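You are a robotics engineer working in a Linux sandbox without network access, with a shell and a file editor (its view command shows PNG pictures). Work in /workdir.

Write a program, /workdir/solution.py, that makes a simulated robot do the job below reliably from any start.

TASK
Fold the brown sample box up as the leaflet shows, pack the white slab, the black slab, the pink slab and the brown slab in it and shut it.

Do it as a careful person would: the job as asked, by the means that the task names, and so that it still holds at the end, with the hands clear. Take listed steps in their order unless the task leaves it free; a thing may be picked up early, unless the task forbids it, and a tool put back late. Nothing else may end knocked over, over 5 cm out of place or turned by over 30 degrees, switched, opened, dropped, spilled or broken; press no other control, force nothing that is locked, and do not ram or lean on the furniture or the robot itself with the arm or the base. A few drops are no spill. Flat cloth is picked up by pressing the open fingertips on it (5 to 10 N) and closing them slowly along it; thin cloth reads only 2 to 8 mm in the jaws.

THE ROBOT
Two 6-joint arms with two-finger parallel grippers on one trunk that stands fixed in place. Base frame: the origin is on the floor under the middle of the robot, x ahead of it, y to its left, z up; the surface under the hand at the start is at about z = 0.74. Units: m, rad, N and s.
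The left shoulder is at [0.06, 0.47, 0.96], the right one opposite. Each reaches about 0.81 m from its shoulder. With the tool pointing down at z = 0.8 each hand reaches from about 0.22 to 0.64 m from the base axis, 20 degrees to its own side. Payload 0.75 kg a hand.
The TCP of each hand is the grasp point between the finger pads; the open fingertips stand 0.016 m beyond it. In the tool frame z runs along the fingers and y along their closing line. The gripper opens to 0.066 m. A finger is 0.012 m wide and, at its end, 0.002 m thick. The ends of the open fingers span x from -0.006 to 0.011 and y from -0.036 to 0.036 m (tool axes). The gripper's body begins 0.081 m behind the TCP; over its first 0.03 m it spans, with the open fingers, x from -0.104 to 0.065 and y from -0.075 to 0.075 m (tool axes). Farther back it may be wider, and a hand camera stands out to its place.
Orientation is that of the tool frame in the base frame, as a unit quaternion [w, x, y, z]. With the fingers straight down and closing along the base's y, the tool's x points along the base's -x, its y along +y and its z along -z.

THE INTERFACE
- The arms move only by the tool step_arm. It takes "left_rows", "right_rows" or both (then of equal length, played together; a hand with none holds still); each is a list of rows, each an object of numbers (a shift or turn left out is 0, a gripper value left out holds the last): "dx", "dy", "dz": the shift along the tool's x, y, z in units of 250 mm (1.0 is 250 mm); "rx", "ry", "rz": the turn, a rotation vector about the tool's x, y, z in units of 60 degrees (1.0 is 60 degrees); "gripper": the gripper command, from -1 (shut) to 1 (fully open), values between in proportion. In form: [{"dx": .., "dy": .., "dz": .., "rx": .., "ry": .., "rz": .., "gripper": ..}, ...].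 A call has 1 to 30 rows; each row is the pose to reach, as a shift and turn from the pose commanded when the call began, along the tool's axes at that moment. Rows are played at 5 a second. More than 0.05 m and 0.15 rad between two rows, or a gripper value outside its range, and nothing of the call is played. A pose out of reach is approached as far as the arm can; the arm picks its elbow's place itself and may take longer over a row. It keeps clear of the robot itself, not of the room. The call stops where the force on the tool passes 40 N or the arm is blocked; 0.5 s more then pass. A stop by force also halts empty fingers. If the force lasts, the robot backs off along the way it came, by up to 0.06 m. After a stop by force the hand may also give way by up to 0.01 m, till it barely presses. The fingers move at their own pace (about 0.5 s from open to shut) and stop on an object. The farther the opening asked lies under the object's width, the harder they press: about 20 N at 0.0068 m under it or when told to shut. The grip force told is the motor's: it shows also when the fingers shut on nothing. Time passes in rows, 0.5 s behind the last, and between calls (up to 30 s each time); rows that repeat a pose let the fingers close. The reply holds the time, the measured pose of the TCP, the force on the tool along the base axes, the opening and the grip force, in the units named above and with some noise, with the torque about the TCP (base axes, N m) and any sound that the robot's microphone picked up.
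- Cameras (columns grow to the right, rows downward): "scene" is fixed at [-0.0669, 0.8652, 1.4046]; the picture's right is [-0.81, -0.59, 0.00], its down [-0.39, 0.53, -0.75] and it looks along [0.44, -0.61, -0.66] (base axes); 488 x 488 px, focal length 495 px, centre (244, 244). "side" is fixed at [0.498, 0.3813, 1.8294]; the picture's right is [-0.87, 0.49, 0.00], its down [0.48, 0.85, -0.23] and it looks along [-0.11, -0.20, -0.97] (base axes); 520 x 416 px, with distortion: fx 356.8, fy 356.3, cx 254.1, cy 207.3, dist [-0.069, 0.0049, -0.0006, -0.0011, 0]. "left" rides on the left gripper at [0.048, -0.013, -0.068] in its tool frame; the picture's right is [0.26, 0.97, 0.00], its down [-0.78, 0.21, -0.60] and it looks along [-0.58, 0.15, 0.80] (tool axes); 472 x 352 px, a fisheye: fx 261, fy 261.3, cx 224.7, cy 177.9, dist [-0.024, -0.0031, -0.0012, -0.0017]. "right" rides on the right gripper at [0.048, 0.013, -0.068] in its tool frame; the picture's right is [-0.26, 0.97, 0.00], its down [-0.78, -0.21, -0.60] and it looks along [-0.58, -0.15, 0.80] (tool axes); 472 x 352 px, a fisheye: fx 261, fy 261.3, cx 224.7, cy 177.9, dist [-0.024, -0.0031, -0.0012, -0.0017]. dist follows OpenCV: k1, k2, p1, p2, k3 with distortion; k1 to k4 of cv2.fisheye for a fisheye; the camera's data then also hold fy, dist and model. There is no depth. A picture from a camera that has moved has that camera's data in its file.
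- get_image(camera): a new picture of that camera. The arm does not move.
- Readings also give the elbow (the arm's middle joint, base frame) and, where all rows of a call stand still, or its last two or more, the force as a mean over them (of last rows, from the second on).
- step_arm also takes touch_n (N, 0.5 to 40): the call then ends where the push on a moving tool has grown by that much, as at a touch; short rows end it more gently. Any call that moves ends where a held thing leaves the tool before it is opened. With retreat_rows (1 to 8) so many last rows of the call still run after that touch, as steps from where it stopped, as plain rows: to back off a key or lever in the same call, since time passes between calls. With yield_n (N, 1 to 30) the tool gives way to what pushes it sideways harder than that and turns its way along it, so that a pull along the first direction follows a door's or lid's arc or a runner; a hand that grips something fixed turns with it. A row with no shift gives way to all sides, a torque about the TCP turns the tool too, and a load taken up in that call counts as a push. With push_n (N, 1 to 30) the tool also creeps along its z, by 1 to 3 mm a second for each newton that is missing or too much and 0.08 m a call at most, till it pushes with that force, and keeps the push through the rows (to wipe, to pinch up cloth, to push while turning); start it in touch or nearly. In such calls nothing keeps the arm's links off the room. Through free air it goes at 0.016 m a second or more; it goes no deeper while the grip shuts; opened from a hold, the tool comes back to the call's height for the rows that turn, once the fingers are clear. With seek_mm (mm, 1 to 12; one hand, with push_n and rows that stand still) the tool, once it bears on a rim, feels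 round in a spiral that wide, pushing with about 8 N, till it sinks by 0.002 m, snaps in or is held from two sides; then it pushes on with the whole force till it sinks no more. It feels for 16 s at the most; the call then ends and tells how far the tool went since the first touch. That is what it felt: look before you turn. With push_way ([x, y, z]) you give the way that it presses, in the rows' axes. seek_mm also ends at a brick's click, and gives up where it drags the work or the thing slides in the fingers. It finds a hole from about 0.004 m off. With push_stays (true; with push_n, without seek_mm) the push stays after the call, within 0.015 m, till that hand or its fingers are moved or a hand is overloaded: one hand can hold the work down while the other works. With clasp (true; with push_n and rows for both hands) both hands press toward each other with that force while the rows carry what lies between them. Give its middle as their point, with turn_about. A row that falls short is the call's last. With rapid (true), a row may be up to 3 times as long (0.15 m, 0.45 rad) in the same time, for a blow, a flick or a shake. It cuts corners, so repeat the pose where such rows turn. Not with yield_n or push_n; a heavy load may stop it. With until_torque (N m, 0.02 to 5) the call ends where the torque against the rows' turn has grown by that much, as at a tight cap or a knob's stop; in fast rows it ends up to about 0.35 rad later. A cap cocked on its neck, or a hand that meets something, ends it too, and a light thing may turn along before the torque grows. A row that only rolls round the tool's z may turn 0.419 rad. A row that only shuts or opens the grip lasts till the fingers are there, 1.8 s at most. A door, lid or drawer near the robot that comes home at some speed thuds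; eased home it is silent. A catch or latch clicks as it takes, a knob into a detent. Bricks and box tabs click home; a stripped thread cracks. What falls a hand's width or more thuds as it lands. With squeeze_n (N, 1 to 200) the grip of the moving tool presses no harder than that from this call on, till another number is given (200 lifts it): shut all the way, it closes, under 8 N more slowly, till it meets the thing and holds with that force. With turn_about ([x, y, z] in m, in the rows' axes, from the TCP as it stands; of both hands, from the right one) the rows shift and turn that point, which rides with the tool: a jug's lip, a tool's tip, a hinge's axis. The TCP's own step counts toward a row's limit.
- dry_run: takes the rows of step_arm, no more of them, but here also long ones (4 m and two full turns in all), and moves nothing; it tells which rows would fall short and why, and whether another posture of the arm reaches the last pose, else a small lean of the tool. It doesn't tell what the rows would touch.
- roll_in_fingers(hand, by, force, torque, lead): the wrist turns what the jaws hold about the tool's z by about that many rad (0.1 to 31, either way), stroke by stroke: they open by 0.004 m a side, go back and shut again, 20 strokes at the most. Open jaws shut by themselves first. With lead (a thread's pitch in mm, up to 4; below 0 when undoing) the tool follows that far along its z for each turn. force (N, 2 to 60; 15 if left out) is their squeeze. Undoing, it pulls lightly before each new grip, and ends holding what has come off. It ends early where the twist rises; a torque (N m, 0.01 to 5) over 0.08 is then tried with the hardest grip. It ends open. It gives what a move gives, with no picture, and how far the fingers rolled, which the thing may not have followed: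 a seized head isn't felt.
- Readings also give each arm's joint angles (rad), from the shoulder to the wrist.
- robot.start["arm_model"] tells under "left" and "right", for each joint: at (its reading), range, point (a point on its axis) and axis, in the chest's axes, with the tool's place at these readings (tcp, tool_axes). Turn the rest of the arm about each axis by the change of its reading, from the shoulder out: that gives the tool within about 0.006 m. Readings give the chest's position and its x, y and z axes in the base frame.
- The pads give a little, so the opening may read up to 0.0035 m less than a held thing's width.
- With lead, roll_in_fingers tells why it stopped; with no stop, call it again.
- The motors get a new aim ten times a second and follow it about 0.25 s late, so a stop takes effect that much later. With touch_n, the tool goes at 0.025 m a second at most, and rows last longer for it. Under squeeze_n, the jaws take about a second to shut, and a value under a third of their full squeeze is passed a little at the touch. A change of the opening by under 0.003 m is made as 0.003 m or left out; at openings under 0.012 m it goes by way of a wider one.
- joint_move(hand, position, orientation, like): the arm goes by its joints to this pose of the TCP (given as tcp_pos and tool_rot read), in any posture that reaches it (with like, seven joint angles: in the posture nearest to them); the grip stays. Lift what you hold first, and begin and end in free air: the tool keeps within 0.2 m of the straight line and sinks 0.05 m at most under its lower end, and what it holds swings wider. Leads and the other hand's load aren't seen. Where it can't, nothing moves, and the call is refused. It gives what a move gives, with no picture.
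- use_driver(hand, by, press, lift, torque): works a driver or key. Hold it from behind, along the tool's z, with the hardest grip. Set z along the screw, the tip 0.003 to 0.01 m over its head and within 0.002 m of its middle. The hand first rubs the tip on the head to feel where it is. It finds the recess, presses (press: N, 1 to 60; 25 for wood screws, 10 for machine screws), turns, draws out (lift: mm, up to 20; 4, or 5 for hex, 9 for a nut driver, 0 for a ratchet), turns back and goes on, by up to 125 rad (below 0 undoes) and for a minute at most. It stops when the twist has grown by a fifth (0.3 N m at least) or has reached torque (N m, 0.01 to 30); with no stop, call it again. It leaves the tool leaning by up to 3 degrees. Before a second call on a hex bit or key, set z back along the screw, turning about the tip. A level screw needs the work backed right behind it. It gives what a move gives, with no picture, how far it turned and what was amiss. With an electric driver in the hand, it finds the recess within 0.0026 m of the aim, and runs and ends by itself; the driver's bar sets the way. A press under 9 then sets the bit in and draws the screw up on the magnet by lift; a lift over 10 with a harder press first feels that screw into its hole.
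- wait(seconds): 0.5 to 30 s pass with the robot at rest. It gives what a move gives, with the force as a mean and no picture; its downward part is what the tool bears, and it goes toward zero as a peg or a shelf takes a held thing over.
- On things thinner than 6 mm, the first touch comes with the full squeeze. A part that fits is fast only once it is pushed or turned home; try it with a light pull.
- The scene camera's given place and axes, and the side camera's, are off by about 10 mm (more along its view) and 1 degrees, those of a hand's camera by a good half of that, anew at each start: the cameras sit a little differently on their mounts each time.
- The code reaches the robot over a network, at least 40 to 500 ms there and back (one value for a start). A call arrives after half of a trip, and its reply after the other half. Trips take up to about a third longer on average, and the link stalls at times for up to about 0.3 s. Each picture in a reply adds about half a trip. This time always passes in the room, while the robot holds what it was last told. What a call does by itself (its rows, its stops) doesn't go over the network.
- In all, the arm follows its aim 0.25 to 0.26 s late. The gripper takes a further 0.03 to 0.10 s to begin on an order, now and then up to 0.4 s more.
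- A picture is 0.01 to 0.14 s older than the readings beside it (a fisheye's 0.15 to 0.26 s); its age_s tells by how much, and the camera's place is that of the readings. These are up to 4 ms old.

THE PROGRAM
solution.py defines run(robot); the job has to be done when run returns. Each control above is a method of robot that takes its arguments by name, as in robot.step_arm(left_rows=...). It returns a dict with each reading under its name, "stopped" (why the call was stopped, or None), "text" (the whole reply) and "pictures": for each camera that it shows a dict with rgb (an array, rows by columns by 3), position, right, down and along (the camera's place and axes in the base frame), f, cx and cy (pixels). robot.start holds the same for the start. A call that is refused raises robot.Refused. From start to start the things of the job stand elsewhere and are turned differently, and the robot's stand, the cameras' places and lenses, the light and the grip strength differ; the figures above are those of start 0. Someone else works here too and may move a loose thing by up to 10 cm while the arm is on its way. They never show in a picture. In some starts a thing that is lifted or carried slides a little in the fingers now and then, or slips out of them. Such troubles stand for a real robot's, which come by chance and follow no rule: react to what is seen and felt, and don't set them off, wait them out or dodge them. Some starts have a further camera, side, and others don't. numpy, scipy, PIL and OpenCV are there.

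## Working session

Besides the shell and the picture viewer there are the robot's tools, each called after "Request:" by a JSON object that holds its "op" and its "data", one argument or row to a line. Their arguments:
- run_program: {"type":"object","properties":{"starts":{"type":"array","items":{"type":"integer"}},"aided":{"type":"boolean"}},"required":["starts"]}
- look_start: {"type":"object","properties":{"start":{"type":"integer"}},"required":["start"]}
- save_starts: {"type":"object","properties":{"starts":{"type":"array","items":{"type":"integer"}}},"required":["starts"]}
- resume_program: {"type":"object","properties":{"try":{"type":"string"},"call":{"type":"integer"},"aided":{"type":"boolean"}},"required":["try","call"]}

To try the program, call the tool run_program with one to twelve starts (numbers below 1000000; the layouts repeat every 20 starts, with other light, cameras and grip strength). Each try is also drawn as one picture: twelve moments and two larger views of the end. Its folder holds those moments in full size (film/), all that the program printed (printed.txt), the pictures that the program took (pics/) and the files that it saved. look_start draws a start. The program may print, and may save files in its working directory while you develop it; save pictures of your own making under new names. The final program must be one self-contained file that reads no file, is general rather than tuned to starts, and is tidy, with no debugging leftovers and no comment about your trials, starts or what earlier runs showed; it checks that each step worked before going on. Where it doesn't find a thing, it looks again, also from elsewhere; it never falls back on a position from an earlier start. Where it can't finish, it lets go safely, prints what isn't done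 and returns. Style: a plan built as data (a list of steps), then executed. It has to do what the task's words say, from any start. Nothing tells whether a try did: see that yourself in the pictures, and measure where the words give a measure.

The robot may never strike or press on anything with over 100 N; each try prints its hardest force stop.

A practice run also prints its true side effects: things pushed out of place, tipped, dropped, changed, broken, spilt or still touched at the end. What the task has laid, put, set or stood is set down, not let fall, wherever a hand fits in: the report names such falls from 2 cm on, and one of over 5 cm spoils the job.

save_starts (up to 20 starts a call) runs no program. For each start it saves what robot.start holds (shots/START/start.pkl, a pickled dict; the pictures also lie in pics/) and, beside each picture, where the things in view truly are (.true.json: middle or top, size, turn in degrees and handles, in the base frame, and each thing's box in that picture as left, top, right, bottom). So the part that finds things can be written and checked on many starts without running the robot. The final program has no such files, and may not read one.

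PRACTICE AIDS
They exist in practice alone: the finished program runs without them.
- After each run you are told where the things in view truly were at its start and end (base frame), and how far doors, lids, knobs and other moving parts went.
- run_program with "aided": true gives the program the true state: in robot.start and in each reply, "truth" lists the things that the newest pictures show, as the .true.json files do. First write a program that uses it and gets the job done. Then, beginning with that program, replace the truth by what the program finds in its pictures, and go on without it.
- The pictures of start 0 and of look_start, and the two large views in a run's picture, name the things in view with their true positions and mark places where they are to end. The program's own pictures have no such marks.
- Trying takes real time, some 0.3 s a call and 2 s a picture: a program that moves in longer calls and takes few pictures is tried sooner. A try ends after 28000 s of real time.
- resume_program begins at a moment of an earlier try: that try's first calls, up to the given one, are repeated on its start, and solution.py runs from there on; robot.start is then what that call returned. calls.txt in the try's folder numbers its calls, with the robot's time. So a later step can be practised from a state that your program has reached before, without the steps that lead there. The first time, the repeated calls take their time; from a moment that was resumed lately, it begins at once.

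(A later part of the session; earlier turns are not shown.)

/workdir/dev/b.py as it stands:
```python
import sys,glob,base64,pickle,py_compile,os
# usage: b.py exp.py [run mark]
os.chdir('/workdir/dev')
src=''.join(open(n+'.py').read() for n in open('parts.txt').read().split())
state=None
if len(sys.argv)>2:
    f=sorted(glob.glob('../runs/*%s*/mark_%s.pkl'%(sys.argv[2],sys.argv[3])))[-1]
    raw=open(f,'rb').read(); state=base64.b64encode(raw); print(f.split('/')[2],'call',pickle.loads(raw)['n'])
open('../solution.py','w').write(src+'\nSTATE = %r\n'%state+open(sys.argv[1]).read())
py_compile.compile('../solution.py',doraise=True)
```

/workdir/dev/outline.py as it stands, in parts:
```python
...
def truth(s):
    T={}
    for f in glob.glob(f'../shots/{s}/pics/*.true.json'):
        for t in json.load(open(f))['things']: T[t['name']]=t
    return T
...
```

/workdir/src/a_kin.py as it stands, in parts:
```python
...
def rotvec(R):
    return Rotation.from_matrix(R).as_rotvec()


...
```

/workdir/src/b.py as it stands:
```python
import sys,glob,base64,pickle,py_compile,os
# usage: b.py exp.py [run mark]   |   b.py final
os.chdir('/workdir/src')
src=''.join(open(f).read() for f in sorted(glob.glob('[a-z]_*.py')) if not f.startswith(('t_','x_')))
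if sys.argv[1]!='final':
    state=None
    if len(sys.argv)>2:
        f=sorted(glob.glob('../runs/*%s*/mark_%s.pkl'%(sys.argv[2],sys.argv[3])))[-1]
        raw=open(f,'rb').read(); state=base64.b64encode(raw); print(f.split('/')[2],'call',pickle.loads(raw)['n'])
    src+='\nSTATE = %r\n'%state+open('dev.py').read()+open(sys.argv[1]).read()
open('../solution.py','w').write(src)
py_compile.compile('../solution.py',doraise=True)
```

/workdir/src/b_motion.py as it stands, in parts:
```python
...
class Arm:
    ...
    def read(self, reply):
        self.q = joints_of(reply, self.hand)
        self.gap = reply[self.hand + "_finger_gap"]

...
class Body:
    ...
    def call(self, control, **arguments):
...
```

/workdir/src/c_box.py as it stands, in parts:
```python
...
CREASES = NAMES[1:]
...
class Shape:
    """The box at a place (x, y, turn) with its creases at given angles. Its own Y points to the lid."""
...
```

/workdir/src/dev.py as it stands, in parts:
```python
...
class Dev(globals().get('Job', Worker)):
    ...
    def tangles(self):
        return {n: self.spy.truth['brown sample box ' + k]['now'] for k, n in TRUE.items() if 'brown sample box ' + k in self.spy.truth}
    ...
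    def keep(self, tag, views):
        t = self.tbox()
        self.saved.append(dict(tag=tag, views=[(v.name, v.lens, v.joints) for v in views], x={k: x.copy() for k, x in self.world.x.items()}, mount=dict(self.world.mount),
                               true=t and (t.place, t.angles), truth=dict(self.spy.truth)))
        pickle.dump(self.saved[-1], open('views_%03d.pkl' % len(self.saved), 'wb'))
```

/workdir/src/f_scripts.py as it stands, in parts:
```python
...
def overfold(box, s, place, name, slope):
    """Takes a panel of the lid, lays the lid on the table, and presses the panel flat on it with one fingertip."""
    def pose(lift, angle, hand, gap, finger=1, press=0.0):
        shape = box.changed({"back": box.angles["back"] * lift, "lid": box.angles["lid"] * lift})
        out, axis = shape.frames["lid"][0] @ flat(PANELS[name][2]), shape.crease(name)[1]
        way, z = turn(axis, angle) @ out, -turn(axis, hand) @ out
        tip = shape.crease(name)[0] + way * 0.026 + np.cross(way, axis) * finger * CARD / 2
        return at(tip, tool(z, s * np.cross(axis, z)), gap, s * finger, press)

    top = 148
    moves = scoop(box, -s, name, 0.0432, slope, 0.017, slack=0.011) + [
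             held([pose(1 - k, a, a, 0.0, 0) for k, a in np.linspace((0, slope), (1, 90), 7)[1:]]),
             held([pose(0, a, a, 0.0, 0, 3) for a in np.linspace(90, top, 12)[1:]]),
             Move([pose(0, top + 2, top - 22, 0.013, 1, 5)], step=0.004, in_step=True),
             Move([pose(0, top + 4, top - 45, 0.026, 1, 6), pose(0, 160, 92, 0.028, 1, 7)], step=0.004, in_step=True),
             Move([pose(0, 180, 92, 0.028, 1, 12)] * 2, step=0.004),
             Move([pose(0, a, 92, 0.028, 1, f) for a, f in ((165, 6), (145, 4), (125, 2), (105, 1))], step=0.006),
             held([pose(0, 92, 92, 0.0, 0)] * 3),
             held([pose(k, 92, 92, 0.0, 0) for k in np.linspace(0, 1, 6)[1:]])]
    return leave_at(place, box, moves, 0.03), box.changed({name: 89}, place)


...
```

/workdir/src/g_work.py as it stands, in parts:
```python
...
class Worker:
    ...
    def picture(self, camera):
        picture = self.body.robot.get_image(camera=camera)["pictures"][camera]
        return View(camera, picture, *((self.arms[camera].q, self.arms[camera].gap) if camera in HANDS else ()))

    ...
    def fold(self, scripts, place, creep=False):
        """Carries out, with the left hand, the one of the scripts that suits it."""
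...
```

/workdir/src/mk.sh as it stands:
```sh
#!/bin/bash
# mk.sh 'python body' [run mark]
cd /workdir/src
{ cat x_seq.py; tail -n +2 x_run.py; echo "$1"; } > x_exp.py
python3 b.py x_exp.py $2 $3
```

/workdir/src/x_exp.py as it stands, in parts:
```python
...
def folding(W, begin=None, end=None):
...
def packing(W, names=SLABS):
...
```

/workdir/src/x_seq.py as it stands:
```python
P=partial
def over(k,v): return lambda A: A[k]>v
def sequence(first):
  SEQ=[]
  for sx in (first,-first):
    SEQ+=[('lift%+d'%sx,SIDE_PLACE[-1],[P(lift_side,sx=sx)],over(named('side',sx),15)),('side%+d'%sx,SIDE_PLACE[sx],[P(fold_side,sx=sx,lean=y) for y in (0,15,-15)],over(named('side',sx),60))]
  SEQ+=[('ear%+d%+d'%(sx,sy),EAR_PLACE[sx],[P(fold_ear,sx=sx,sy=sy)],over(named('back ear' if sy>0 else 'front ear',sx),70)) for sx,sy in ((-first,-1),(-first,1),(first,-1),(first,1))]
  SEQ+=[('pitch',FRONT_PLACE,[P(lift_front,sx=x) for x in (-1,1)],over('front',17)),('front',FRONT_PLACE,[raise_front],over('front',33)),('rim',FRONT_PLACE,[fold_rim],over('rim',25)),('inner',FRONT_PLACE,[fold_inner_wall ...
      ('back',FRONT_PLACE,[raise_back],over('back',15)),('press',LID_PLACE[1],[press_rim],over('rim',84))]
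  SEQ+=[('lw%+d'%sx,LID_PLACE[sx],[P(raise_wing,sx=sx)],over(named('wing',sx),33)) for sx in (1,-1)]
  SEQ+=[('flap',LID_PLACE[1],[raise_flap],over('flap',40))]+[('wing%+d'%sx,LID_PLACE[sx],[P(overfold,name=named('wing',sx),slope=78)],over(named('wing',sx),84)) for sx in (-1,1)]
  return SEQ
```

```bash
cd /workdir/src && cat d_vision.py; cat ../runs/039_start11/printed.txt | head -60
```

```text
# ---------------------------------------------------------------- pictures

def sample(image, uv):
    flat_uv = uv.reshape(len(uv), -1, 2).astype(np.float32)
    return cv2.remap(image, flat_uv[..., 0], flat_uv[..., 1], cv2.INTER_LINEAR).reshape(uv.shape[:-1])


def tints(rgb):
    """Red over green, green over blue and brightness, as logarithms."""
    return np.log(rgb + 4) @ np.float32([[1, 0, 1 / 3], [-1, 1, 1 / 3], [0, -1, 1 / 3]])


def normals(along, outward):
    n = np.stack([along[:, 1], -along[:, 0]], 1) / (np.linalg.norm(along, axis=1)[:, None] + 1e-9)
    return n * np.where(np.sum(n * outward, 1) < 0, -1, 1)[:, None]


class View:
    """A picture with its lens, the joint readings of its arm, and the features that tell card from wood."""

    def __init__(self, name, picture, joints=None, gap=OPEN):
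        self.name, self.lens, self.joints, self.gap = name, picture, joints, gap
        u, _, vt = np.linalg.svd(np.array([picture["right"], picture["down"], picture["along"]], float).T)
        self.told = (np.array(picture["position"], float), u @ vt)
        self.wobble = np.zeros(6)
        self.rgb = cv2.GaussianBlur(picture["rgb"].astype(np.float32), (0, 0), 0.7)
        self.log = np.log(self.rgb + 4)
        self.red = self.log @ np.float32([1, -1.3, 0.3])
        self.light = self.log.mean(2)
        warmth = cv2.GaussianBlur(self.log[..., 0] - self.log[..., 2], (0, 0), 1)
        self.warm = (warmth > 0.45 * np.percentile(warmth, 75)).astype(np.float32)
        self.wood = np.median(tints(self.rgb[(self.warm > 0) & (self.light > np.percentile(self.light, 55))]), 0)

    def free(self, mount):
        """1 where the picture is not hidden by the fingers."""
        free = np.ones(self.light.shape, np.float32)
        for s in (-1, 1) if mount else ():
            points = np.array([(TIP_X + a * (0.006 + 0.33 * d), s * (self.gap / 2 + b * (0.003 + 0.35 * d)), TIP - d)
                               for d in np.arange(-0.001, 0.075, 0.005) for a in (-1, 1) for b in (-0.1, 1)])
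            cv2.fillConvexPoly(free, cv2.convexHull(self.project(mount, points).astype(np.int32)), 0)
        return cv2.erode(free, np.ones((5, 5)))

    def pixels(self, q):
        """Where points given in the camera's own axes show."""
        lens, (x, y, z) = self.lens, np.moveaxis(q, -1, 0)
        if lens.get("model") == "fisheye":
            r = np.hypot(x, y) + 1e-12
            angle = np.arctan2(r, z)
            gain = angle * np.polyval(np.r_[1, lens["dist"][:4]][::-1], np.minimum(angle, 1.3) ** 2) / r
            u, v = x * gain, y * gain
        else:
            u, v = x / np.maximum(z, 0.01), y / np.maximum(z, 0.01)
            if lens.get("dist") is not None:
                k1, k2, p1, p2, k3 = lens["dist"]
                r2 = np.minimum(u * u + v * v, 2)
                gain = 1 + r2 * (k1 + r2 * (k2 + r2 * k3))
                u, v = (u * gain + 2 * p1 * u * v + p2 * (r2 + 2 * u * u),
                        v * gain + p1 * (r2 + 2 * v * v) + 2 * p2 * u * v)
        return np.stack([lens["f"] * u + lens["cx"], lens.get("fy", lens["f"]) * v + lens["cy"]], -1)

    def project(self, camera, points):
        return self.pixels((points - camera[0]) @ camera[1])


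def finger_outline():
    """Points, directions and outward ways of the open fingers' outline, in the tool's axes."""
    rows = []
    for s in (-1, 1):
        rows += [([x, s * .033, TIP], [1, 0, 0], [0, -s, 0]) for x in (.0003, .0027, .0052)]
        for d in np.arange(.003, .036, .003):
            rows.append(([-.0021 - .31 * d, s * (.033 + .07 * d), TIP - d], [-.31, s * .07, -1], [-1, -s, 0]))
            rows.append(([.0076 + .235 * d, s * (.0356 + .325 * d), TIP - d], [.235, s * .325, -1], [1, 0, 0]))
    return [np.array(column, float) for column in zip(*rows)]


def find_mount(view):
    """The hand camera's place and axes on the tool, from the open fingers in its picture, and how well they fit."""
    (points, along, outward), (p, R) = finger_outline(), fk(view.name, view.joints)
    place, axes = told = (R.T @ (view.told[0] - p), R.T @ view.told[1])
    image = view.rgb[..., 0].copy()
    uv = view.project(told, points)
    n = normals(view.project(told, points + along * .001) - uv, view.project(told, points + outward * .001) - uv)
    steps = np.arange(-.0165, .0166, .0015)
    shifts = np.array(np.meshgrid(steps, steps, steps * 1.3)).reshape(3, -1).T
    uv = view.project(told, points[None] - shifts[:, None])
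    place = place + shifts[np.clip(sample(image, uv + 3 * n) - sample(image, uv - 3 * n), -20, 40).sum(1).argmax()]
    for reach in (5, 3, 2):
        uv, d = view.project((place, axes), points), np.arange(-reach - 4, reach + 4.1, .25)
        rise = gaussian_filter1d(sample(image, uv[:, None] + d[:, None] * n[:, None]), 3, axis=1, order=1)[:, 16:-16]
        found, weight = uv + d[16:-16][rise.argmax(1)][:, None] * n, np.clip(rise.max(1) / 2 - .3, 0, 1)
        fit = least_squares(lambda t: np.sum((view.project((t, axes), points) - found) * n, 1) * weight, place,
                            loss="soft_l1", f_scale=0.5, x_scale=0.01)
        place = fit.x
    return place, axes, float(np.mean(weight * (np.abs(fit.fun) < 1)))


OUTLINE, CREASE, STEP = range(3)
ARM_SPREAD = np.array([.035, .015, .015, .045, .035, .04, .008, .008, .005])
LENS_SPREAD = np.array([.015] * 3 + [.015] * 3)
WOBBLE = {True: np.array([.0012] * 3 + [.006] * 3), False: np.array([.0005] * 3 + [.0005] * 3)}


class World:
    """What is known: the errors of arms and fixed cameras, the box's place, and the angle of each crease."""

    def __init__(self):
        self.x = {"box": np.zeros(3), "left": np.zeros(9), "right": np.zeros(9), "scene": np.zeros(6),
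                  "side": np.zeros(6), **{name: np.zeros(1) for name in CREASES}}
        self.mount = {}

    def learn_mount(self, views):
        places, axes, _ = zip(*sorted(map(find_mount, views), key=lambda mount: -mount[2])[:3])
        self.mount[views[0].name] = (np.median(places, 0), axes[0])

    @property
    def box(self):
        return Shape(self.x["box"], {name: math.degrees(self.x[name][0]) for name in CREASES})

    @box.setter
    def box(self, shape):
        self.x.update({name: np.radians([angle]) for name, angle in shape.angles.items()}, box=shape.place.copy())

    def frames(self, x=None):
        x = x or self.x
        return fold(x["box"], {name: float(x[name][0]) for name in CREASES})

    def camera(self, view, x=None, wobble=None):
        error = (x or self.x)[view.name]
        if view.name in HANDS:
            p, R = fk(view.name, view.joints + error[:6])
            t, R = p + error[6:] + R @ self.mount[view.name][0], R @ self.mount[view.name][1]
        else:
            t, R = view.told[0] + error[:3], rot(error[3:]) @ view.told[1]
        wobble = view.wobble if wobble is None else wobble
        return t + wobble[:3], rot(wobble[3:]) @ R

    def edges(self, view, x=None):
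        """The model's edges as the view should show them: points in the blank, pixels, and their kind."""
        frames, camera = self.frames(x), self.camera(view, x)
        middle, along = carry(frames, MARK), carry(frames, MARK_ALONG, True)
        face = carry(frames, np.tile(EZ, (len(MARK), 1)), True)
        out, sight = np.cross(along, face), middle - camera[0]
        far = np.linalg.norm(sight, axis=1)
        across = np.cross(along, sight)
        across *= (np.sign(np.sum(across * out, 1)) / np.linalg.norm(across, axis=1))[:, None]
        lift = np.where(MARK_CREASE, -np.sign(np.sum(face * sight, 1)), np.sign(np.sum(face * across, 1)))
        points = middle + face * (lift * CARD / 2)[:, None]
        seen = first_hit(frames, camera[0], middle) * far > far - 0.005
        beyond, before = (first_hit(frames, camera[0], points + s * across * 0.005) for s in (1, -1))
        free = np.isinf(beyond) != np.isinf(before)
        across = np.where((free & np.isinf(before))[:, None], -across, across)
        bent = np.array([0] + [abs((x or self.x)[name][0]) for name in CREASES])[MARK_PANEL] > 0.35
        kind = np.where(free, OUTLINE, np.where(MARK_CREASE & ~bent, CREASE, STEP))
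        slit = ~free & ~MARK_CREASE & (np.abs(np.minimum(beyond, 9) - np.minimum(before, 8)) * far < 0.012)
        uv = view.project(camera, points)
        run = view.project(camera, points + along * .003) - view.project(camera, points - along * .003)
        n = normals(run, view.project(camera, points + across * .002) - uv)
        inside = np.all((uv > 3) & (uv < np.array(view.red.shape[::-1]) - 4), axis=1)
        local = MARK + EZ * (lift * CARD / 2)[:, None]
        return SimpleNamespace(use=seen & ~slit & inside, points=points, across=across, uv=uv, run=run, n=n, kind=kind,
                               points_at=lambda x: carry(self.frames(x), local))

    def slab_edges(self, view, name):
        """The slab's outline as the view should show it."""
        camera, place = self.camera(view), self.x[name]
        points = on_slab(place, SLAB_MARK)
        facing = np.einsum("nij,nj->ni", SLAB_FACES @ Rz(place[2]).T, camera[0] - points) > 0
        uv = view.project(camera, points)
        run = view.project(camera, on_slab(place, SLAB_MARK + 0.005 * np.cross(*SLAB_FACES.swapaxes(0, 1)))) - uv
        return SimpleNamespace(use=facing[:, 0] != facing[:, 1], uv=uv, run=run, n=normals(run, uv - uv.mean(0)),
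                               kind=np.full(len(uv), OUTLINE), points_at=lambda x: on_slab(x[name], SLAB_MARK))

    def match(self, view, thing, reach):
        """Looks across each of the thing's edges, up to `reach` pixels, for the place that looks most like it."""
        edges = self.edges(view) if thing == "box" else self.slab_edges(view, thing)
        d = np.arange(-reach - 4, reach + 4.1, 0.5)
        line = edges.uv[:, None] + d[:, None] * edges.n[:, None]
        run = edges.run * np.maximum(1, 4 / (np.linalg.norm(edges.run, axis=1) + 1e-6))[:, None]

        def profile(image):
            return sum(sample(image, line + a * run[:, None]) for a in (-.6, -.3, 0, .3, .6)) / 5

        if thing == "box":
            light, kind, visible = profile(view.light), edges.kind[:, None], view.warm
            outline = -gaussian_filter1d(profile(view.red), 3, axis=1, order=1) / 0.0035
            crease = gaussian_filter1d(light, 3, axis=1, order=2) / 0.003
            step = np.abs(gaussian_filter1d(light, 2.5, axis=1, order=1)) / 0.015
            answer = np.where(kind == OUTLINE, outline, np.where(kind == CREASE, crease, step))
        else:
            stone = np.clip(profile((tints(view.rgb) - view.wood)[..., :2] @ np.float32(SLABS[thing].apart)), 0, 1)
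            answer = -gaussian_filter1d(stone, 3, axis=1, order=1) / 0.04
            visible = view.free(self.mount.get(view.name))
        clear = (minimum_filter1d(profile(visible), 15, axis=1) > 0.95) & edges.use[:, None]
        d, answer = d[8:-8], (answer * clear)[:, 8:-8]
        best = np.argmax(np.minimum(answer, 1.5 + 0.1 * answer) * np.exp(-0.5 * (d / reach) ** 2), 1)
        edges.weight = np.clip(answer[np.arange(len(best)), best] - 0.3, 0, 1) * (
            (edges.kind == OUTLINE) | (reach <= 6))
        edges.found, edges.clear = edges.uv + d[best][:, None] * edges.n, clear[:, clear.shape[1] // 2]
        edges.view, edges.hangs_on = view, [view.name, thing] + CREASES * (thing == "box")
        return edges

    def misses(self, edges, x=None, wobble=None):
        uv = edges.view.project(self.camera(edges.view, x, wobble), edges.points_at(x or self.x))
        return np.sum((uv - edges.found) * edges.n, 1)

    def fit(self, views, priors, reaches=(12, 8, 5, 3, 2)):
        """Fits the named unknowns (name: (mean, spread)) to the edges; returns the share of edges that agree."""
        things = [name for name in priors if name in SLABS] or ["box"]
        slots = [(name, i) for name in priors for i in range(len(self.x[name]))]
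        mean = np.concatenate([np.broadcast_to(m, len(self.x[name])) for name, (m, _) in priors.items()])
        firm = np.concatenate([np.broadcast_to(s, len(self.x[name])) for name, (_, s) in priors.items()]
                              + [WOBBLE[view.name in HANDS] for view in views]) ** -2.0
        for reach in reaches:
            matches = [self.match(view, thing, reach) for view in views for thing in things]
            for _ in range(2):
                H, g = np.diag(firm), firm * np.concatenate(
                    [np.concatenate([self.x[name] for name in priors]) - mean] + [view.wobble for view in views])
                for edges in matches:
                    miss = self.misses(edges)
                    J = np.zeros((len(miss), len(firm)))
                    for j, (name, i) in enumerate(slots):
                        if name in edges.hangs_on:
                            x = dict(self.x, **{name: self.x[name] + 1e-5 * np.eye(len(self.x[name]))[i]})
                            J[:, j] = (self.misses(edges, x) - miss) / 1e-5
                    for i in range(6):
                        J[:, len(slots) + 6 * views.index(edges.view) + i] = (self.misses(
                            edges, wobble=edges.view.wobble + 1e-5 * np.eye(6)[i]) - miss) / 1e-5
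                    weight = edges.weight / (1 + (miss / max(1, reach / 3)) ** 2) / max(1, reach / 4)
                    H, g = H + J.T @ (J * weight[:, None]), g + J.T @ (weight * miss)
                move = -np.linalg.solve(H, g)
                for j, (name, i) in enumerate(slots):
                    self.x[name] = self.x[name] + move[j] * np.eye(len(self.x[name]))[i]
                for k, view in enumerate(views):
                    view.wobble = view.wobble + move[len(slots) + 6 * k:][:6]
        good = sum(np.sum((edges.weight > 0.2) & (np.abs(self.misses(edges)) < 1.5)) for edges in matches)
        return good / max(30, sum(np.sum(edges.clear) for edges in matches))

    def spot_slab(self, view, name, middle, span, foot=BOARD):
        """How well the best place within `span` of a point fits the slab's colour and size, and that place."""
        cell, camera = 0.002, self.camera(view)
        steps = np.arange(-span - 0.05, span + 0.05, cell)
        grid = np.dstack(np.meshgrid(middle[0] + steps, middle[1] + steps, [foot + SLAB_SIZE[2]])).astype(float)
        uv = view.project(camera, grid).astype(np.float32)
        top = cv2.remap(cv2.GaussianBlur(view.rgb, (0, 0), 1), uv[..., 0], uv[..., 1], cv2.INTER_LINEAR)
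        free = sample(view.free(self.mount.get(view.name)), uv) * ((grid - camera[0]) @ camera[1][:, 2] > 0)
        tint, light = tints(cv2.GaussianBlur(top, (0, 0), 2)) - view.wood, tints(top)[..., 2]
        speckle = cv2.medianBlur(np.uint8(np.abs(light - cv2.GaussianBlur(light, (0, 0), 1.5)).clip(0, 1) * 255), 7) / 255
        look = np.dstack([tint, np.minimum(speckle, 0.03)])
        alike = np.exp(-0.5 * np.sum(((look - SLABS[name].look) / LOOK_SPREAD) ** 2, 2)) * free
        stone = np.clip(tint[..., :2] @ SLABS[name].apart, 0, 1) * free
        spots, best = np.dstack(np.meshgrid(*[np.arange(-30, 31) * cell] * 2)), (-1, None)
        for yaw in np.radians(np.arange(0, 180, 7.5)):
            beyond = np.max(np.abs(spots @ Rz(yaw)[:2, :2]) - SLAB_SIZE[:2] / 2, 2)
            inside, ring = beyond < -0.002, (beyond > 0.004) & (beyond < 0.016)
            score = (cv2.filter2D(alike, -1, inside / inside.sum())
                     - cv2.filter2D(np.maximum(alike, stone), -1, ring / ring.sum()))[25:-25, 25:-25]
            row, column = np.unravel_index(score.argmax(), score.shape)
            if score[row, column] > best[0]:
                best = (score[row, column], np.r_[grid[row + 25, column + 25, :2], yaw, foot])
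        return best

    def sweep(self, views, places, width=0.008):
        """How well the box's outline, as it is folded now, fits each of the places (x, y, turn)."""
        total, here = np.zeros(len(places)), self.x["box"]
        for view in views:
            edges, camera = self.edges(view), self.camera(view)
            pick = np.flatnonzero((edges.kind == OUTLINE) & (edges.use | (view.name not in HANDS)))[::2]
            if not len(pick):
                continue
            blur = width * view.lens["f"] / np.linalg.norm(camera[0] - [here[0], here[1], TABLE]) / 2
            warm = cv2.GaussianBlur(view.warm, (0, 0), blur)
            red = cv2.GaussianBlur(view.red * view.warm, (0, 0), blur) / (warm + 1e-3)
            pairs = np.concatenate([edges.points[pick] + s * width * edges.across[pick] for s in (-1, 1)])
            pairs = pairs - flat(here)
            for turn in np.unique(places[:, 2]):
                rows = np.flatnonzero(places[:, 2] == turn)
                uv = view.project(camera, (pairs @ Rz(turn - here[2]).T)[None] + (places[rows] * [1, 1, 0])[:, None])
                (a, b), (wa, wb) = np.split(sample(red, uv), 2, 1), np.split(sample(warm, uv) > 0.7, 2, 1)
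                total[rows] += np.sum(np.clip((a - b) / 0.03, -1, 1) * wa * wb - 0.1 * ~wa, 1)
        return total

    def search(self, views, middle, span, turn_span, step=0.008, turn_step=0.05):
        shifts = np.arange(-span, span + 1e-6, step)
        places = middle + np.array(np.meshgrid(shifts, shifts, np.arange(-turn_span, turn_span + 1e-6, turn_step))
                                   ).reshape(3, -1).T
        self.x["box"] = np.array(middle, float)
        scores = self.sweep(views, places, step)
        self.x["box"] = places[scores.argmax()]
        return scores.max()
  . e[-1  1  1] F[2 1 5] g40.0 | box 381,221 y-1 S-=89 S+=89 FE-=90 FE+=90 BE-=83 BE+=82 F=89 R=89 I=90 B=22 L=11 W-=44 W+=44 
  . e[0 0 2] F[11  7 -3] g2.2 | box 386,221 y-1 L=15 FL=26 
  . e[ 1 -1  3] F[-10   4   3] g2.0 | box 384,221 y-1 FL=98 
  . e[1 0 1] F[-12  -2  -1] g2.0 | box 384,221 y-1 FL=57 
  . e[ 1 -1  2] F[-13  -1  -2] g2.0 | box 426,224 y0 
  . e[ 0 -2 -1] F[ 0  2 -8] g30.0 | box 426,224 y0 FL=50 
flap q0.88 d[ 0.7  1.9 -0.6] | box 426,224 y0 
  . e[0 0 2] F[ 1 -3  7] g37.0 | box 426,224 y0 
  . e[1 0 0] F[-10   6   3] g2.0 | box 433,219 y2 t2 B=18 L=12 W-=74 
  . e[0 0 0] F[-3  5  0] g11.8 | box 302,206 y-30 t4 B=13 L=16 W-=88 
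  . e[ 2 -2  2] F[  1   2 -10] g21.6 | box 312,200 y-36 B=19 L=13 W-=48 
  FAILED wing-1 stopped in row 14 (left hand): the arm was blocked; the commanded pose is now the measured one
wing-1 q0.87 d[-0.   2.  -0.3] | box 312,200 y-36 
  . e[1 0 1] F[-10   2   6] g35.0 | box 312,200 y-36 
  . e[1 1 1] F[-7  7  2] g1.8 | box 316,197 y-34 t2 W-=75 
  . e[0 0 0] F[ 0 -1  1] g11.6 | box 306,204 y-37 t5 B=10 L=19 W-=72 
  . e[1 0 3] F[ 7 -1 -9] g21.2 | box 313,201 y-41 B=18 L=12 W-=48 
  FAILED wing-1 stopped in row 19 (left hand): the arm was blocked; the commanded pose is now the measured one
wing-1 q0.88 d[ 0.   1.7 -0.5] | box 313,201 y-41 
  . e[ 1 -1  1] F[-9  1  4] g35.0 | box 313,201 y-41 
  . e[1 2 1] F[-9  6  1] g2.0 | box 315,198 y-39 t2 B=15 W-=75 
  . e[0 0 0] F[ 2 -2  0] g11.4 | box 307,204 y-42 t3 B=10 L=18 
  . e[ 2 -1  4] F[11 -3 -5] g21.2 | box 314,201 y-45 B=17 L=13 W-=48 
  FAILED wing-1 stopped in row 19 (left hand): the arm was blocked; the commanded pose is now the measured one
wing-1 q0.87 d[-0.   1.5 -0.3] | box 314,201 y-45 
```

View /workdir/runs/039_start11/film.png

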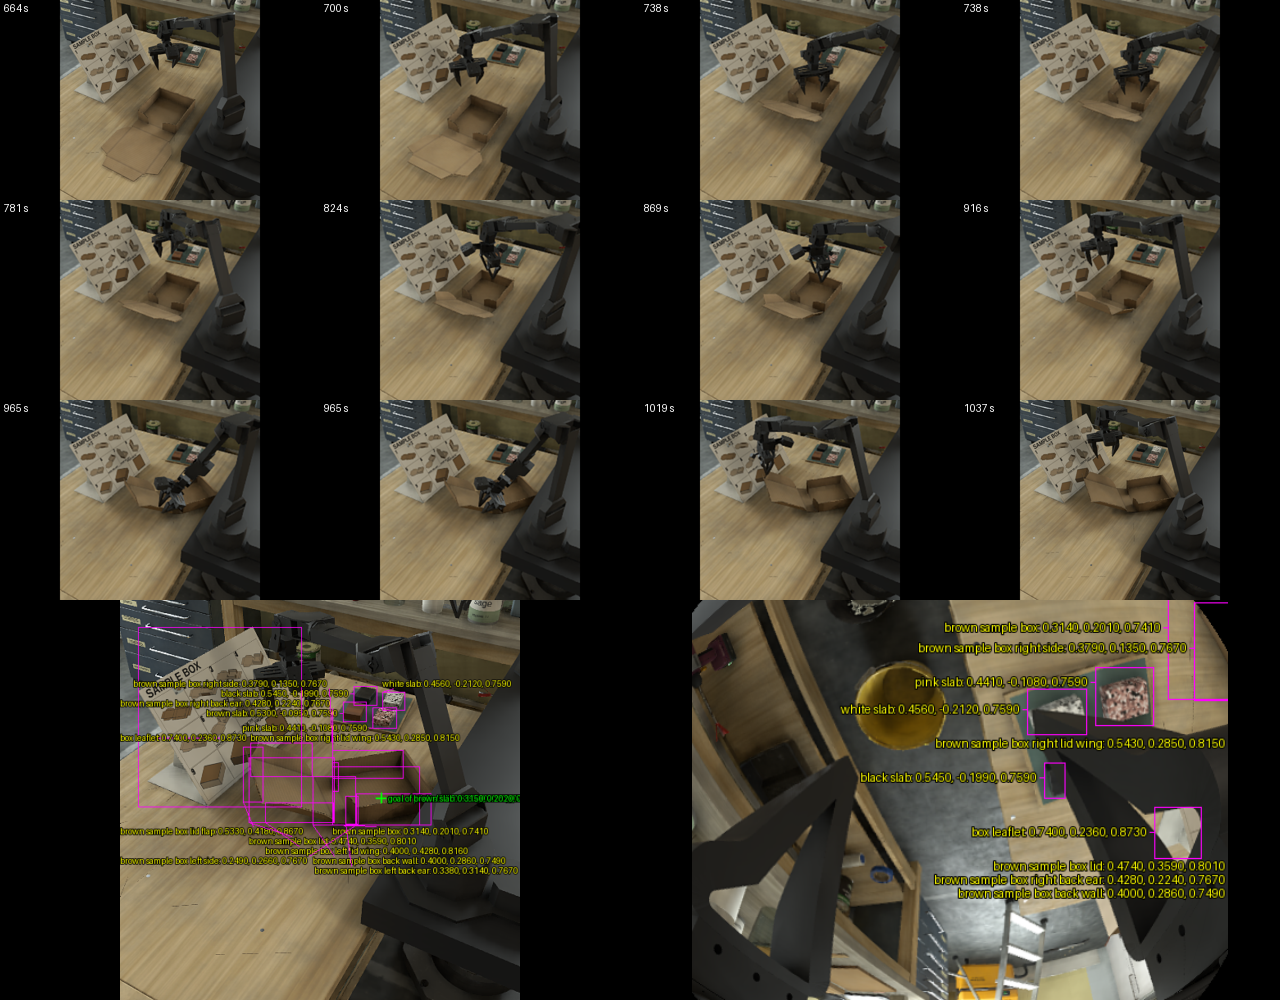

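```bash
cd /workdir/src && cat lib.py t_dry.py t_all.py; cat > t_jump.py <<'E'
from lib import *
exec(open('x_seq.py').read())
box=Shape((.39,.25,0),{k:0 for k in CREASES})
for name,place,scripts,done in sequence(1)+[('shut',None,[shut_lid],None)]:
    moves,after=scripts[0](box,s=1,place=place)
    path=[p for m in moves for p in m.path]
    print(name,'max turn %.0f'%max(np.degrees(np.linalg.norm(rotvec(a.R@b.R.T))) for a,b in zip(path,path[1:])),'max step %.0f'%max(1000*np.linalg.norm(a.p-b.p) for a,b in zip(path,path[1:])))
    box=after
E
python3 t_jump.py
```

```text
import glob as _g, pickle, sys
STATE=None
exec(compile(''.join(open(f).read() for f in sorted(_g.glob('/workdir/src/[a-z]_*.py')) if not f.split('/')[-1].startswith(('t_','x_')))+open('/workdir/src/dev.py').read(),'lib','exec'))
class Fake:
    """kinematic stand-in for the robot"""
    class Refused(Exception): pass
    def __init__(s,n=11): s.start=pickle.load(open(f'/workdir/shots/{n}/start.pkl','rb'))
def fake(n=11):
    W=Worker(Fake(n)); W.rows=0
    def play(hand,move):
        a=W.arms[hand]; r=a.rows(move); W.rows+=len(r); a.last=r[-1]; a.q=a.last.q; W.track+=[x.q for x in r]
    def travel(hand,q):
        a=W.arms[hand]; a.last=a.row(a.last,q,a.last.gap,0.); a.q=q
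    W.track=[]; W.body.play,W.body.travel=play,travel; W.at_start=lambda c:None
    return W
from lib import *
exec(open('x_seq.py').read())
def why(a,moves,start):
    poses,qs=[moves[0].path[0]],[start]; idx=[0]
    try:
        for k,move in enumerate(moves):
            new,nq=a.track(move,poses[-1],qs[-1]); poses,qs=poses+new,qs+nq; idx+=[k]*len(new)
    except Failed: return 'far'
    qs=np.array(qs); ast=[np.degrees(np.linalg.norm(rotvec(a.pose_at(q,0).R@p.R.T))) for q,p in zip(qs,poses)]; cr=[cramped(p) for p in poses]
    return 'c%.1f cr%d@%d as%d@%d lee%d q4 %d q3 %d..%d'%(a.awkwardness(moves,start),max(cr)*1000,idx[np.argmax(cr)],max(ast),idx[np.argmax(ast)],np.degrees(leeway(qs)),np.degrees(np.abs(qs[:,4]).min()),np.degrees(qs[:,3].min()),np.degrees(qs[:,3].max()))
if __name__=='__main__':
  SEQ=sequence(1); W=fake(); W.world.x['box']=np.array([.375,.269,.02])
  for k,(name,_,scripts,_) in enumerate(SEQ):
    place=SEQ[min(k+1,len(SEQ)-1)][1] or SEQ[k][1]
    a=W.arms['left']
    ms=[partial(sc,s=s,place=place)(W.world.box)[0] for sc in scripts for s in (1,-1)]
    cs=sorted([(a.awkwardness(m,q),i,why(a,m,q)) for i,m in enumerate(ms) for q in a.postures(m[0].path[0])])
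    print(name,[c[1:] for c in cs[:2]])
    try: W.fold(scripts,place,name.startswith('lift'))
    except Failed as e: print('   ',e); W.world.box=scripts[0](W.world.box,1,place)[1]; continue
# kinematic check of the whole sequence on all layouts with random arm errors and box misplacement
from lib import *
from t_dry import why
import json,glob
from multiprocessing import Pool
exec(open('x_seq.py').read())
def one(n):
    rng=np.random.default_rng(n); out=[]
    b=[t for f in glob.glob(f'../shots/{n%20}/pics/*.true.json') for t in json.load(open(f))['things'] if t['name']=='brown sample box'][0]
    W=fake(n%20); a=W.arms['left']; W.world.x['left']=rng.normal(size=9)*ARM_SPREAD*[.1,.7,.7,1,1,1,.1,.1,.5]
    W.world.box=W.world.box.changed(place=np.array((*b['centre'][:2],np.radians(b['yaw'])))+rng.normal(size=3)*[.008,.008,.02]); SEQ=sequence(W.easier_side())
    for k,(name,_,scripts,_) in enumerate(SEQ):
        place=SEQ[min(k+1,len(SEQ)-1)][1]
        ms=[partial(sc,s=s,place=place)(W.world.box)[0] for sc in scripts for s in (1,-1)]
        c,i,q=a.easiest(ms); out.append((name,k,c,n,why(a,ms[i],q) if i is not None else 'far'))
        try:
            W.fold(scripts,place,name.startswith('lift'))
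            for h in (-135,-45,45,135): W.picture=lambda c:None; W.view_of(W.world.box.point(0,.2 if k>12 else 0,.07 if k>12 else .02),np.radians(h))
        except Failed as e: out.append(('FAIL '+name,k,99,n,str(e))); W.world.box=scripts[0](W.world.box,1,place)[1]
        if k: W.world.box=W.world.box.changed(place=W.world.box.place+rng.normal(size=3)*[.004,.004,.03])
    return out
if __name__=='__main__':
    R=sum(Pool(8).map(one,range(int(sys.argv[1]))),[]); D={}
    for r in R: D.setdefault(r[0]+('*' if r[1]<2 else ''),[]).append(r[2:])
    for k,v in D.items(): v.sort(); print(k,len(v),'med %.1f'%v[len(v)//2][0],'n>4:',sum(x[0]>4 for x in v),v[-1][1:])
lift+1 max turn 5 max step 40
side+1 max turn 5 max step 82
lift-1 max turn 5 max step 40
side-1 max turn 5 max step 42
ear-1-1 max turn 5 max step 40
ear-1+1 max turn 5 max step 40
ear+1-1 max turn 5 max step 61
ear+1+1 max turn 5 max step 40
pitch max turn 5 max step 40
front max turn 5 max step 79
rim max turn 8 max step 65
inner max turn 50 max step 50
back max turn 5 max step 50
press max turn 0 max step 30
lw+1 max turn 5 max step 115
lw-1 max turn 5 max step 40
flap max turn 5 max step 40
wing-1 max turn 179 max step 40
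wing+1 max turn 179 max step 40
shut max turn 26 max step 210
```

```bash
cd /workdir/src && sed -i 's/moves = scoop(box, -s, name, 0.0432, slope, 0.017, slack=0.011)/moves = scoop(box, s, name, 0.0432, slope, 0.017, slack=0.011)/' f_scripts.py && python3 t_jump.py | tail -4 && cat > body_close.txt <<'E'
HEADINGS=(-135,-45,45,135); VERBOSE=("wing-1",)
def closing(W):
    W.at_start=lambda c:None; W.verbose=True
    W.fold([shut_lid],None); W.verbose=False
    for k in range(3):
        W.body.call("wait",seconds=10); v=[W.picture("scene"),W.picture("left")]; W.keep("shut",v); A=W.tangles(); print({k:A[k] for k in ("back","lid","flap")},W.spy.truth["brown sample box lid"]["centre"])
def run(robot):
    W=Dev(robot)
    if folding(W,"wing-1"): packing(W); closing(W)
E
./mk.sh "$(cat body_close.txt)" 039 flap
```

```text
flap max turn 5 max step 40
wing-1 max turn 23 max step 40
wing+1 max turn 23 max step 40
shut max turn 26 max step 210
039_start11 call 462
```

Request:
{"op": "resume_program", "data": {
  "try": "039_start11",
  "call": 462,
  "aided": true
}}

```text
start 11: the program ran to its end; ended at 1149 s after 112 calls; force stops 0; side effects: none; picture: runs/040_start11/film.png
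truly, at the start (base frame, m): brown sample box middle [0.375, 0.269, 0.741], turned 1.0 degrees; white slab middle [0.456, -0.212, 0.759], turned 10.0 degrees; brown sample box inside top [0.375, 0.271, 0.743], turned 1.0 degrees; black slab middle [0.545, -0.199, 0.759], turned 5.0 degrees; pink slab middle [0.441, -0.108, 0.759], turned 7.0 degrees; brown slab middle [0.53, -0.095, 0.759], turned 12.0 degrees; sample job board middle [0.493, -0.154, 0.744], turned 8.0 degrees; brown sample box inner wall middle [0.379, 0.09, 0.741], turned to 0.0 degrees (shut 90.0, open 0.0); brown sample box front wall middle [0.378, 0.147, 0.741], turned to -0.0 degrees (shut 90.0, open 0.0); brown sample box left side middle [0.257, 0.266, 0.741], turned to 0.0 degrees (shut 90.0, open 0.0); brown sample box wall top middle [0.378, 0.118, 0.741], turned to -0.0 degrees (shut 90.0, open 0.0); brown sample box left front ear middle [0.261, 0.144, 0.741], turned to -0.0 degrees (shut 90.0, open 0.0); brown sample box right side middle [0.492, 0.272, 0.741], turned to 0.0 degrees (shut 90.0, open 0.0); brown sample box right front ear middle [0.495, 0.15, 0.741], turned to -0.0 degrees (shut 90.0, open 0.0); brown sample box back wall middle [0.371, 0.391, 0.741], turned to -0.0 degrees (shut 90.0, open 0.0); brown sample box left back ear middle [0.255, 0.388, 0.741], turned to 0.0 degrees (shut 90.0, open 0.0)
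truly, at the end (base frame, m): brown sample box middle [0.386, 0.223, 0.741], turned -1.0 degrees; white slab middle [0.456, -0.212, 0.759], turned 10.0 degrees; brown sample box inside top [0.386, 0.224, 0.743], turned -1.0 degrees; black slab middle [0.545, -0.199, 0.759], turned 5.0 degrees; pink slab middle [0.441, -0.108, 0.759], turned 7.0 degrees; brown slab middle [0.53, -0.095, 0.759], turned 12.0 degrees; brown sample box right lid wing middle [0.478, 0.433, 0.833], turned to 81.9 degrees (shut 90.0, open 0.0); brown sample box lid middle [0.388, 0.442, 0.814], turned to 8.3 degrees (shut 90.0, open 0.0); brown sample box right back ear middle [0.45, 0.319, 0.767], turned to 83.2 degrees (shut 90.0, open 0.0); brown sample box lid flap middle [0.389, 0.52, 0.886], turned to 49.2 degrees (shut 90.0, open 0.0); brown sample box left lid wing middle [0.301, 0.434, 0.833], turned to 91.5 degrees (shut 90.0, open 0.0); brown sample box back wall middle [0.387, 0.342, 0.752], turned to 25.3 degrees (shut 90.0, open 0.0); brown sample box right side middle [0.478, 0.222, 0.767], turned to 89.0 degrees (shut 90.0, open 0.0); brown sample box left back ear middle [0.323, 0.32, 0.767], turned to 83.3 degrees (shut 90.0, open 0.0); brown sample box left side middle [0.294, 0.223, 0.767], turned to 89.0 degrees (shut 90.0, open 0.0); brown sample box wall top middle [0.385, 0.129, 0.793], turned to 89.0 degrees (shut 90.0, open 0.0)
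truly, parts that move: brown sample box inner wall turns from 90 (shut) to 0 (open) degrees: 0 at the start, 0 to 90.2 on the way, 90.2 at the end; brown sample box front wall turns from 90 (shut) to 0 (open) degrees: -0 at the start, -0 to -0 on the way, -0 at the end; brown sample box left side turns from 90 (shut) to 0 (open) degrees: 0 at the start, 0 to 89.1 on the way, 89 at the end; brown sample box wall top turns from 90 (shut) to 0 (open) degrees: -0 at the start, -0 to 89 on the way, 89 at the end; brown sample box left front ear turns from 90 (shut) to 0 (open) degrees: -0 at the start, -0 to -0 on the way, -0 at the end; brown sample box right side turns from 90 (shut) to 0 (open) degrees: 0 at the start, 0 to 89.1 on the way, 89 at the end; brown sample box right front ear turns from 90 (shut) to 0 (open) degrees: -0 at the start, -0 to 89.6 on the way, 89.6 at the end; brown sample box back wall turns from 90 (shut) to 0 (open) degrees: -0 at the start, -0 to 29.7 on the way, 25.3 at the end
  . e[0 0 1] F[ 2 -4  6] g37.0 | box 426,224 y0 S-=89 S+=89 FE-=90 FE+=90 BE-=83 BE+=82 F=89 R=89 I=90 B=22 L=12 FL=50 W-=44 W+=44 
  . e[2 0 0] F[-7  4  3] g2.2 | box 433,220 y1 t2 B=19 W-=74 
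  . e[1 0 1] F[-9 -2  6] g2.4 | box 426,228 y-1 t24 L=4 W-=87 
  . e[3 0 1] F[-20   0  19] g2.2 | box 427,229 y-1 t24 W-=146 
  . e[-1  0 -3] F[13 -1 -1] g13.6 | box 428,229 y0 t24 W-=150 
  . e[-5  0 -4] F[ 9  1 -1] g26.6 | box 428,229 y0 t23 W-=159 
  . e[-3  0  1] F[-14   0  27] g27.6 | box 428,229 y0 t23 W-=172 
  . e[-1  0 -1] F[12  0 -8] g26.2 | box 422,220 y-3 t14 W-=96 
  . e[-1  0 -1] F[12  1 -1] g1.8 | box 426,224 y0 t14 L=7 W-=92 
  . e[0 0 0] F[-10   6   2] g1.8 | box 429,222 y0 B=25 L=19 
  . e[0 0 1] F[11 -5 -6] g1.8 | box 393,225 y1 
  . e[0 0 1] F[ 1  2 -9] g29.8 | box 392,225 y1 L=12 
wing-1 q0.84 d[ 0.8  1.6 -0.1] | box 392,225 y1 
wing+1 q0.86 d[1.  2.2 0.1] | box 389,222 y0 W+=75 
wing+1 q0.87 d[ 0.4  2.3 -0.5] | box 385,221 y0 L=9 W+=80 
wing+1 q0.84 d[0.1 2.1 0.2] | box 386,223 y-1
```

```bash
cd /workdir/src && grep -n -B12 -A2 "wing+1 q" ../runs/036_start11/printed.txt | tail -50; sed -i 's/VERBOSE=("wing-1",)/VERBOSE=("wing+1",)/; s/folding(W,"wing-1")/folding(W,"wing+1")/' body_close.txt; ./mk.sh "$(cat body_close.txt)" 040 wing-1
```

```text
39-  . e[-4  0 -3] F[10  0 -3] g26.4 | box 419,226 y-1 t23 W-=160 
40-  . e[-3  0  0] F[-16  -2  26] g30.4 | box 419,226 y-1 t23 W-=172 
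41-  . e[ 0  1 -1] F[12 -1 -7] g27.2 | box 412,216 y-5 t14 W-=97 
42-  . e[0 0 0] F[12 -1 -2] g1.8 | box 421,222 y-1 t14 W-=92 
43-  . e[-1  1  0] F[-10   6   1] g1.8 | box 423,219 y0 B=28 L=20 
44-  . e[1 0 0] F[11 -6 -5] g1.8 | box 393,224 y1 
45-  . e[ 1  1 -1] F[  0   1 -10] g29.8 | box 393,224 y1 B=25 L=11 
46-wing-1 q0.87 d[ 0.8  2.1 -0.2] | box 393,224 y1 
47-  . e[-1  0 -5] F[ 8 -3  1] g35.8 | box 392,223 y1 t1 B=21 
48-  . e[-1  1 -5] F[18 -6 -6] g0.0 | box 390,222 y3 
49-  . e[-1  1 -3] F[-8  4 -4] g20.0 | box 390,222 y3 
50-  FAILED wing+1 the left hand's jaws stand at 0.0 mm
51:wing+1 q0.86 d[1.4 1.7 0.1] | box 390,222 y3 
52-  . e[ 0 -1 -1] F[ 3 -2  6] g35.8 | box 390,222 y3 
53-  . e[-1  1 -4] F[17 -4  1] g1.8 | box 389,218 y3 t4 W+=76 
54-  . e[ 1 -2  4] F[ 6 -2 15] g2.2 | box 388,228 y3 t24 L=3 W+=85 
55-  . e[ 2 -2  0] F[ 6  2 10] g1.8 | box 396,229 y3 t23 W+=148 
56-  . e[ 2 -1  0] F[-3 -2 -6] g14.0 | box 396,230 y4 t23 
57-  . e[ 1 -1 -2] F[-9  0  7] g26.4 | box 396,229 y4 t23 W+=162 
58-  . e[1 0 2] F[ 4  2 29] g28.0 | box 396,229 y4 t23 W+=172 
59-  . e[ 1 -1 -1] F[-12  -2   3] g28.8 | box 401,222 y7 t17 W+=99 
60-  . e[1 0 0] F[-13  -1   4] g1.8 | box 391,226 y4 t16 W+=91 
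61-  . e[1 0 0] F[-13   4   1] g1.8 | box 394,221 y4 B=27 L=11 
62-  . e[ 1 -2  1] F[-12   4   3] g1.8 | box 390,223 y1 
63-  . e[ 2 -1 -3] F[ 0  2 -8] g29.8 | box 390,223 y0 
64:wing+1 q0.87 d[0.3 2.1 0.1] | box 390,223 y0 
040_start11 call 490
```

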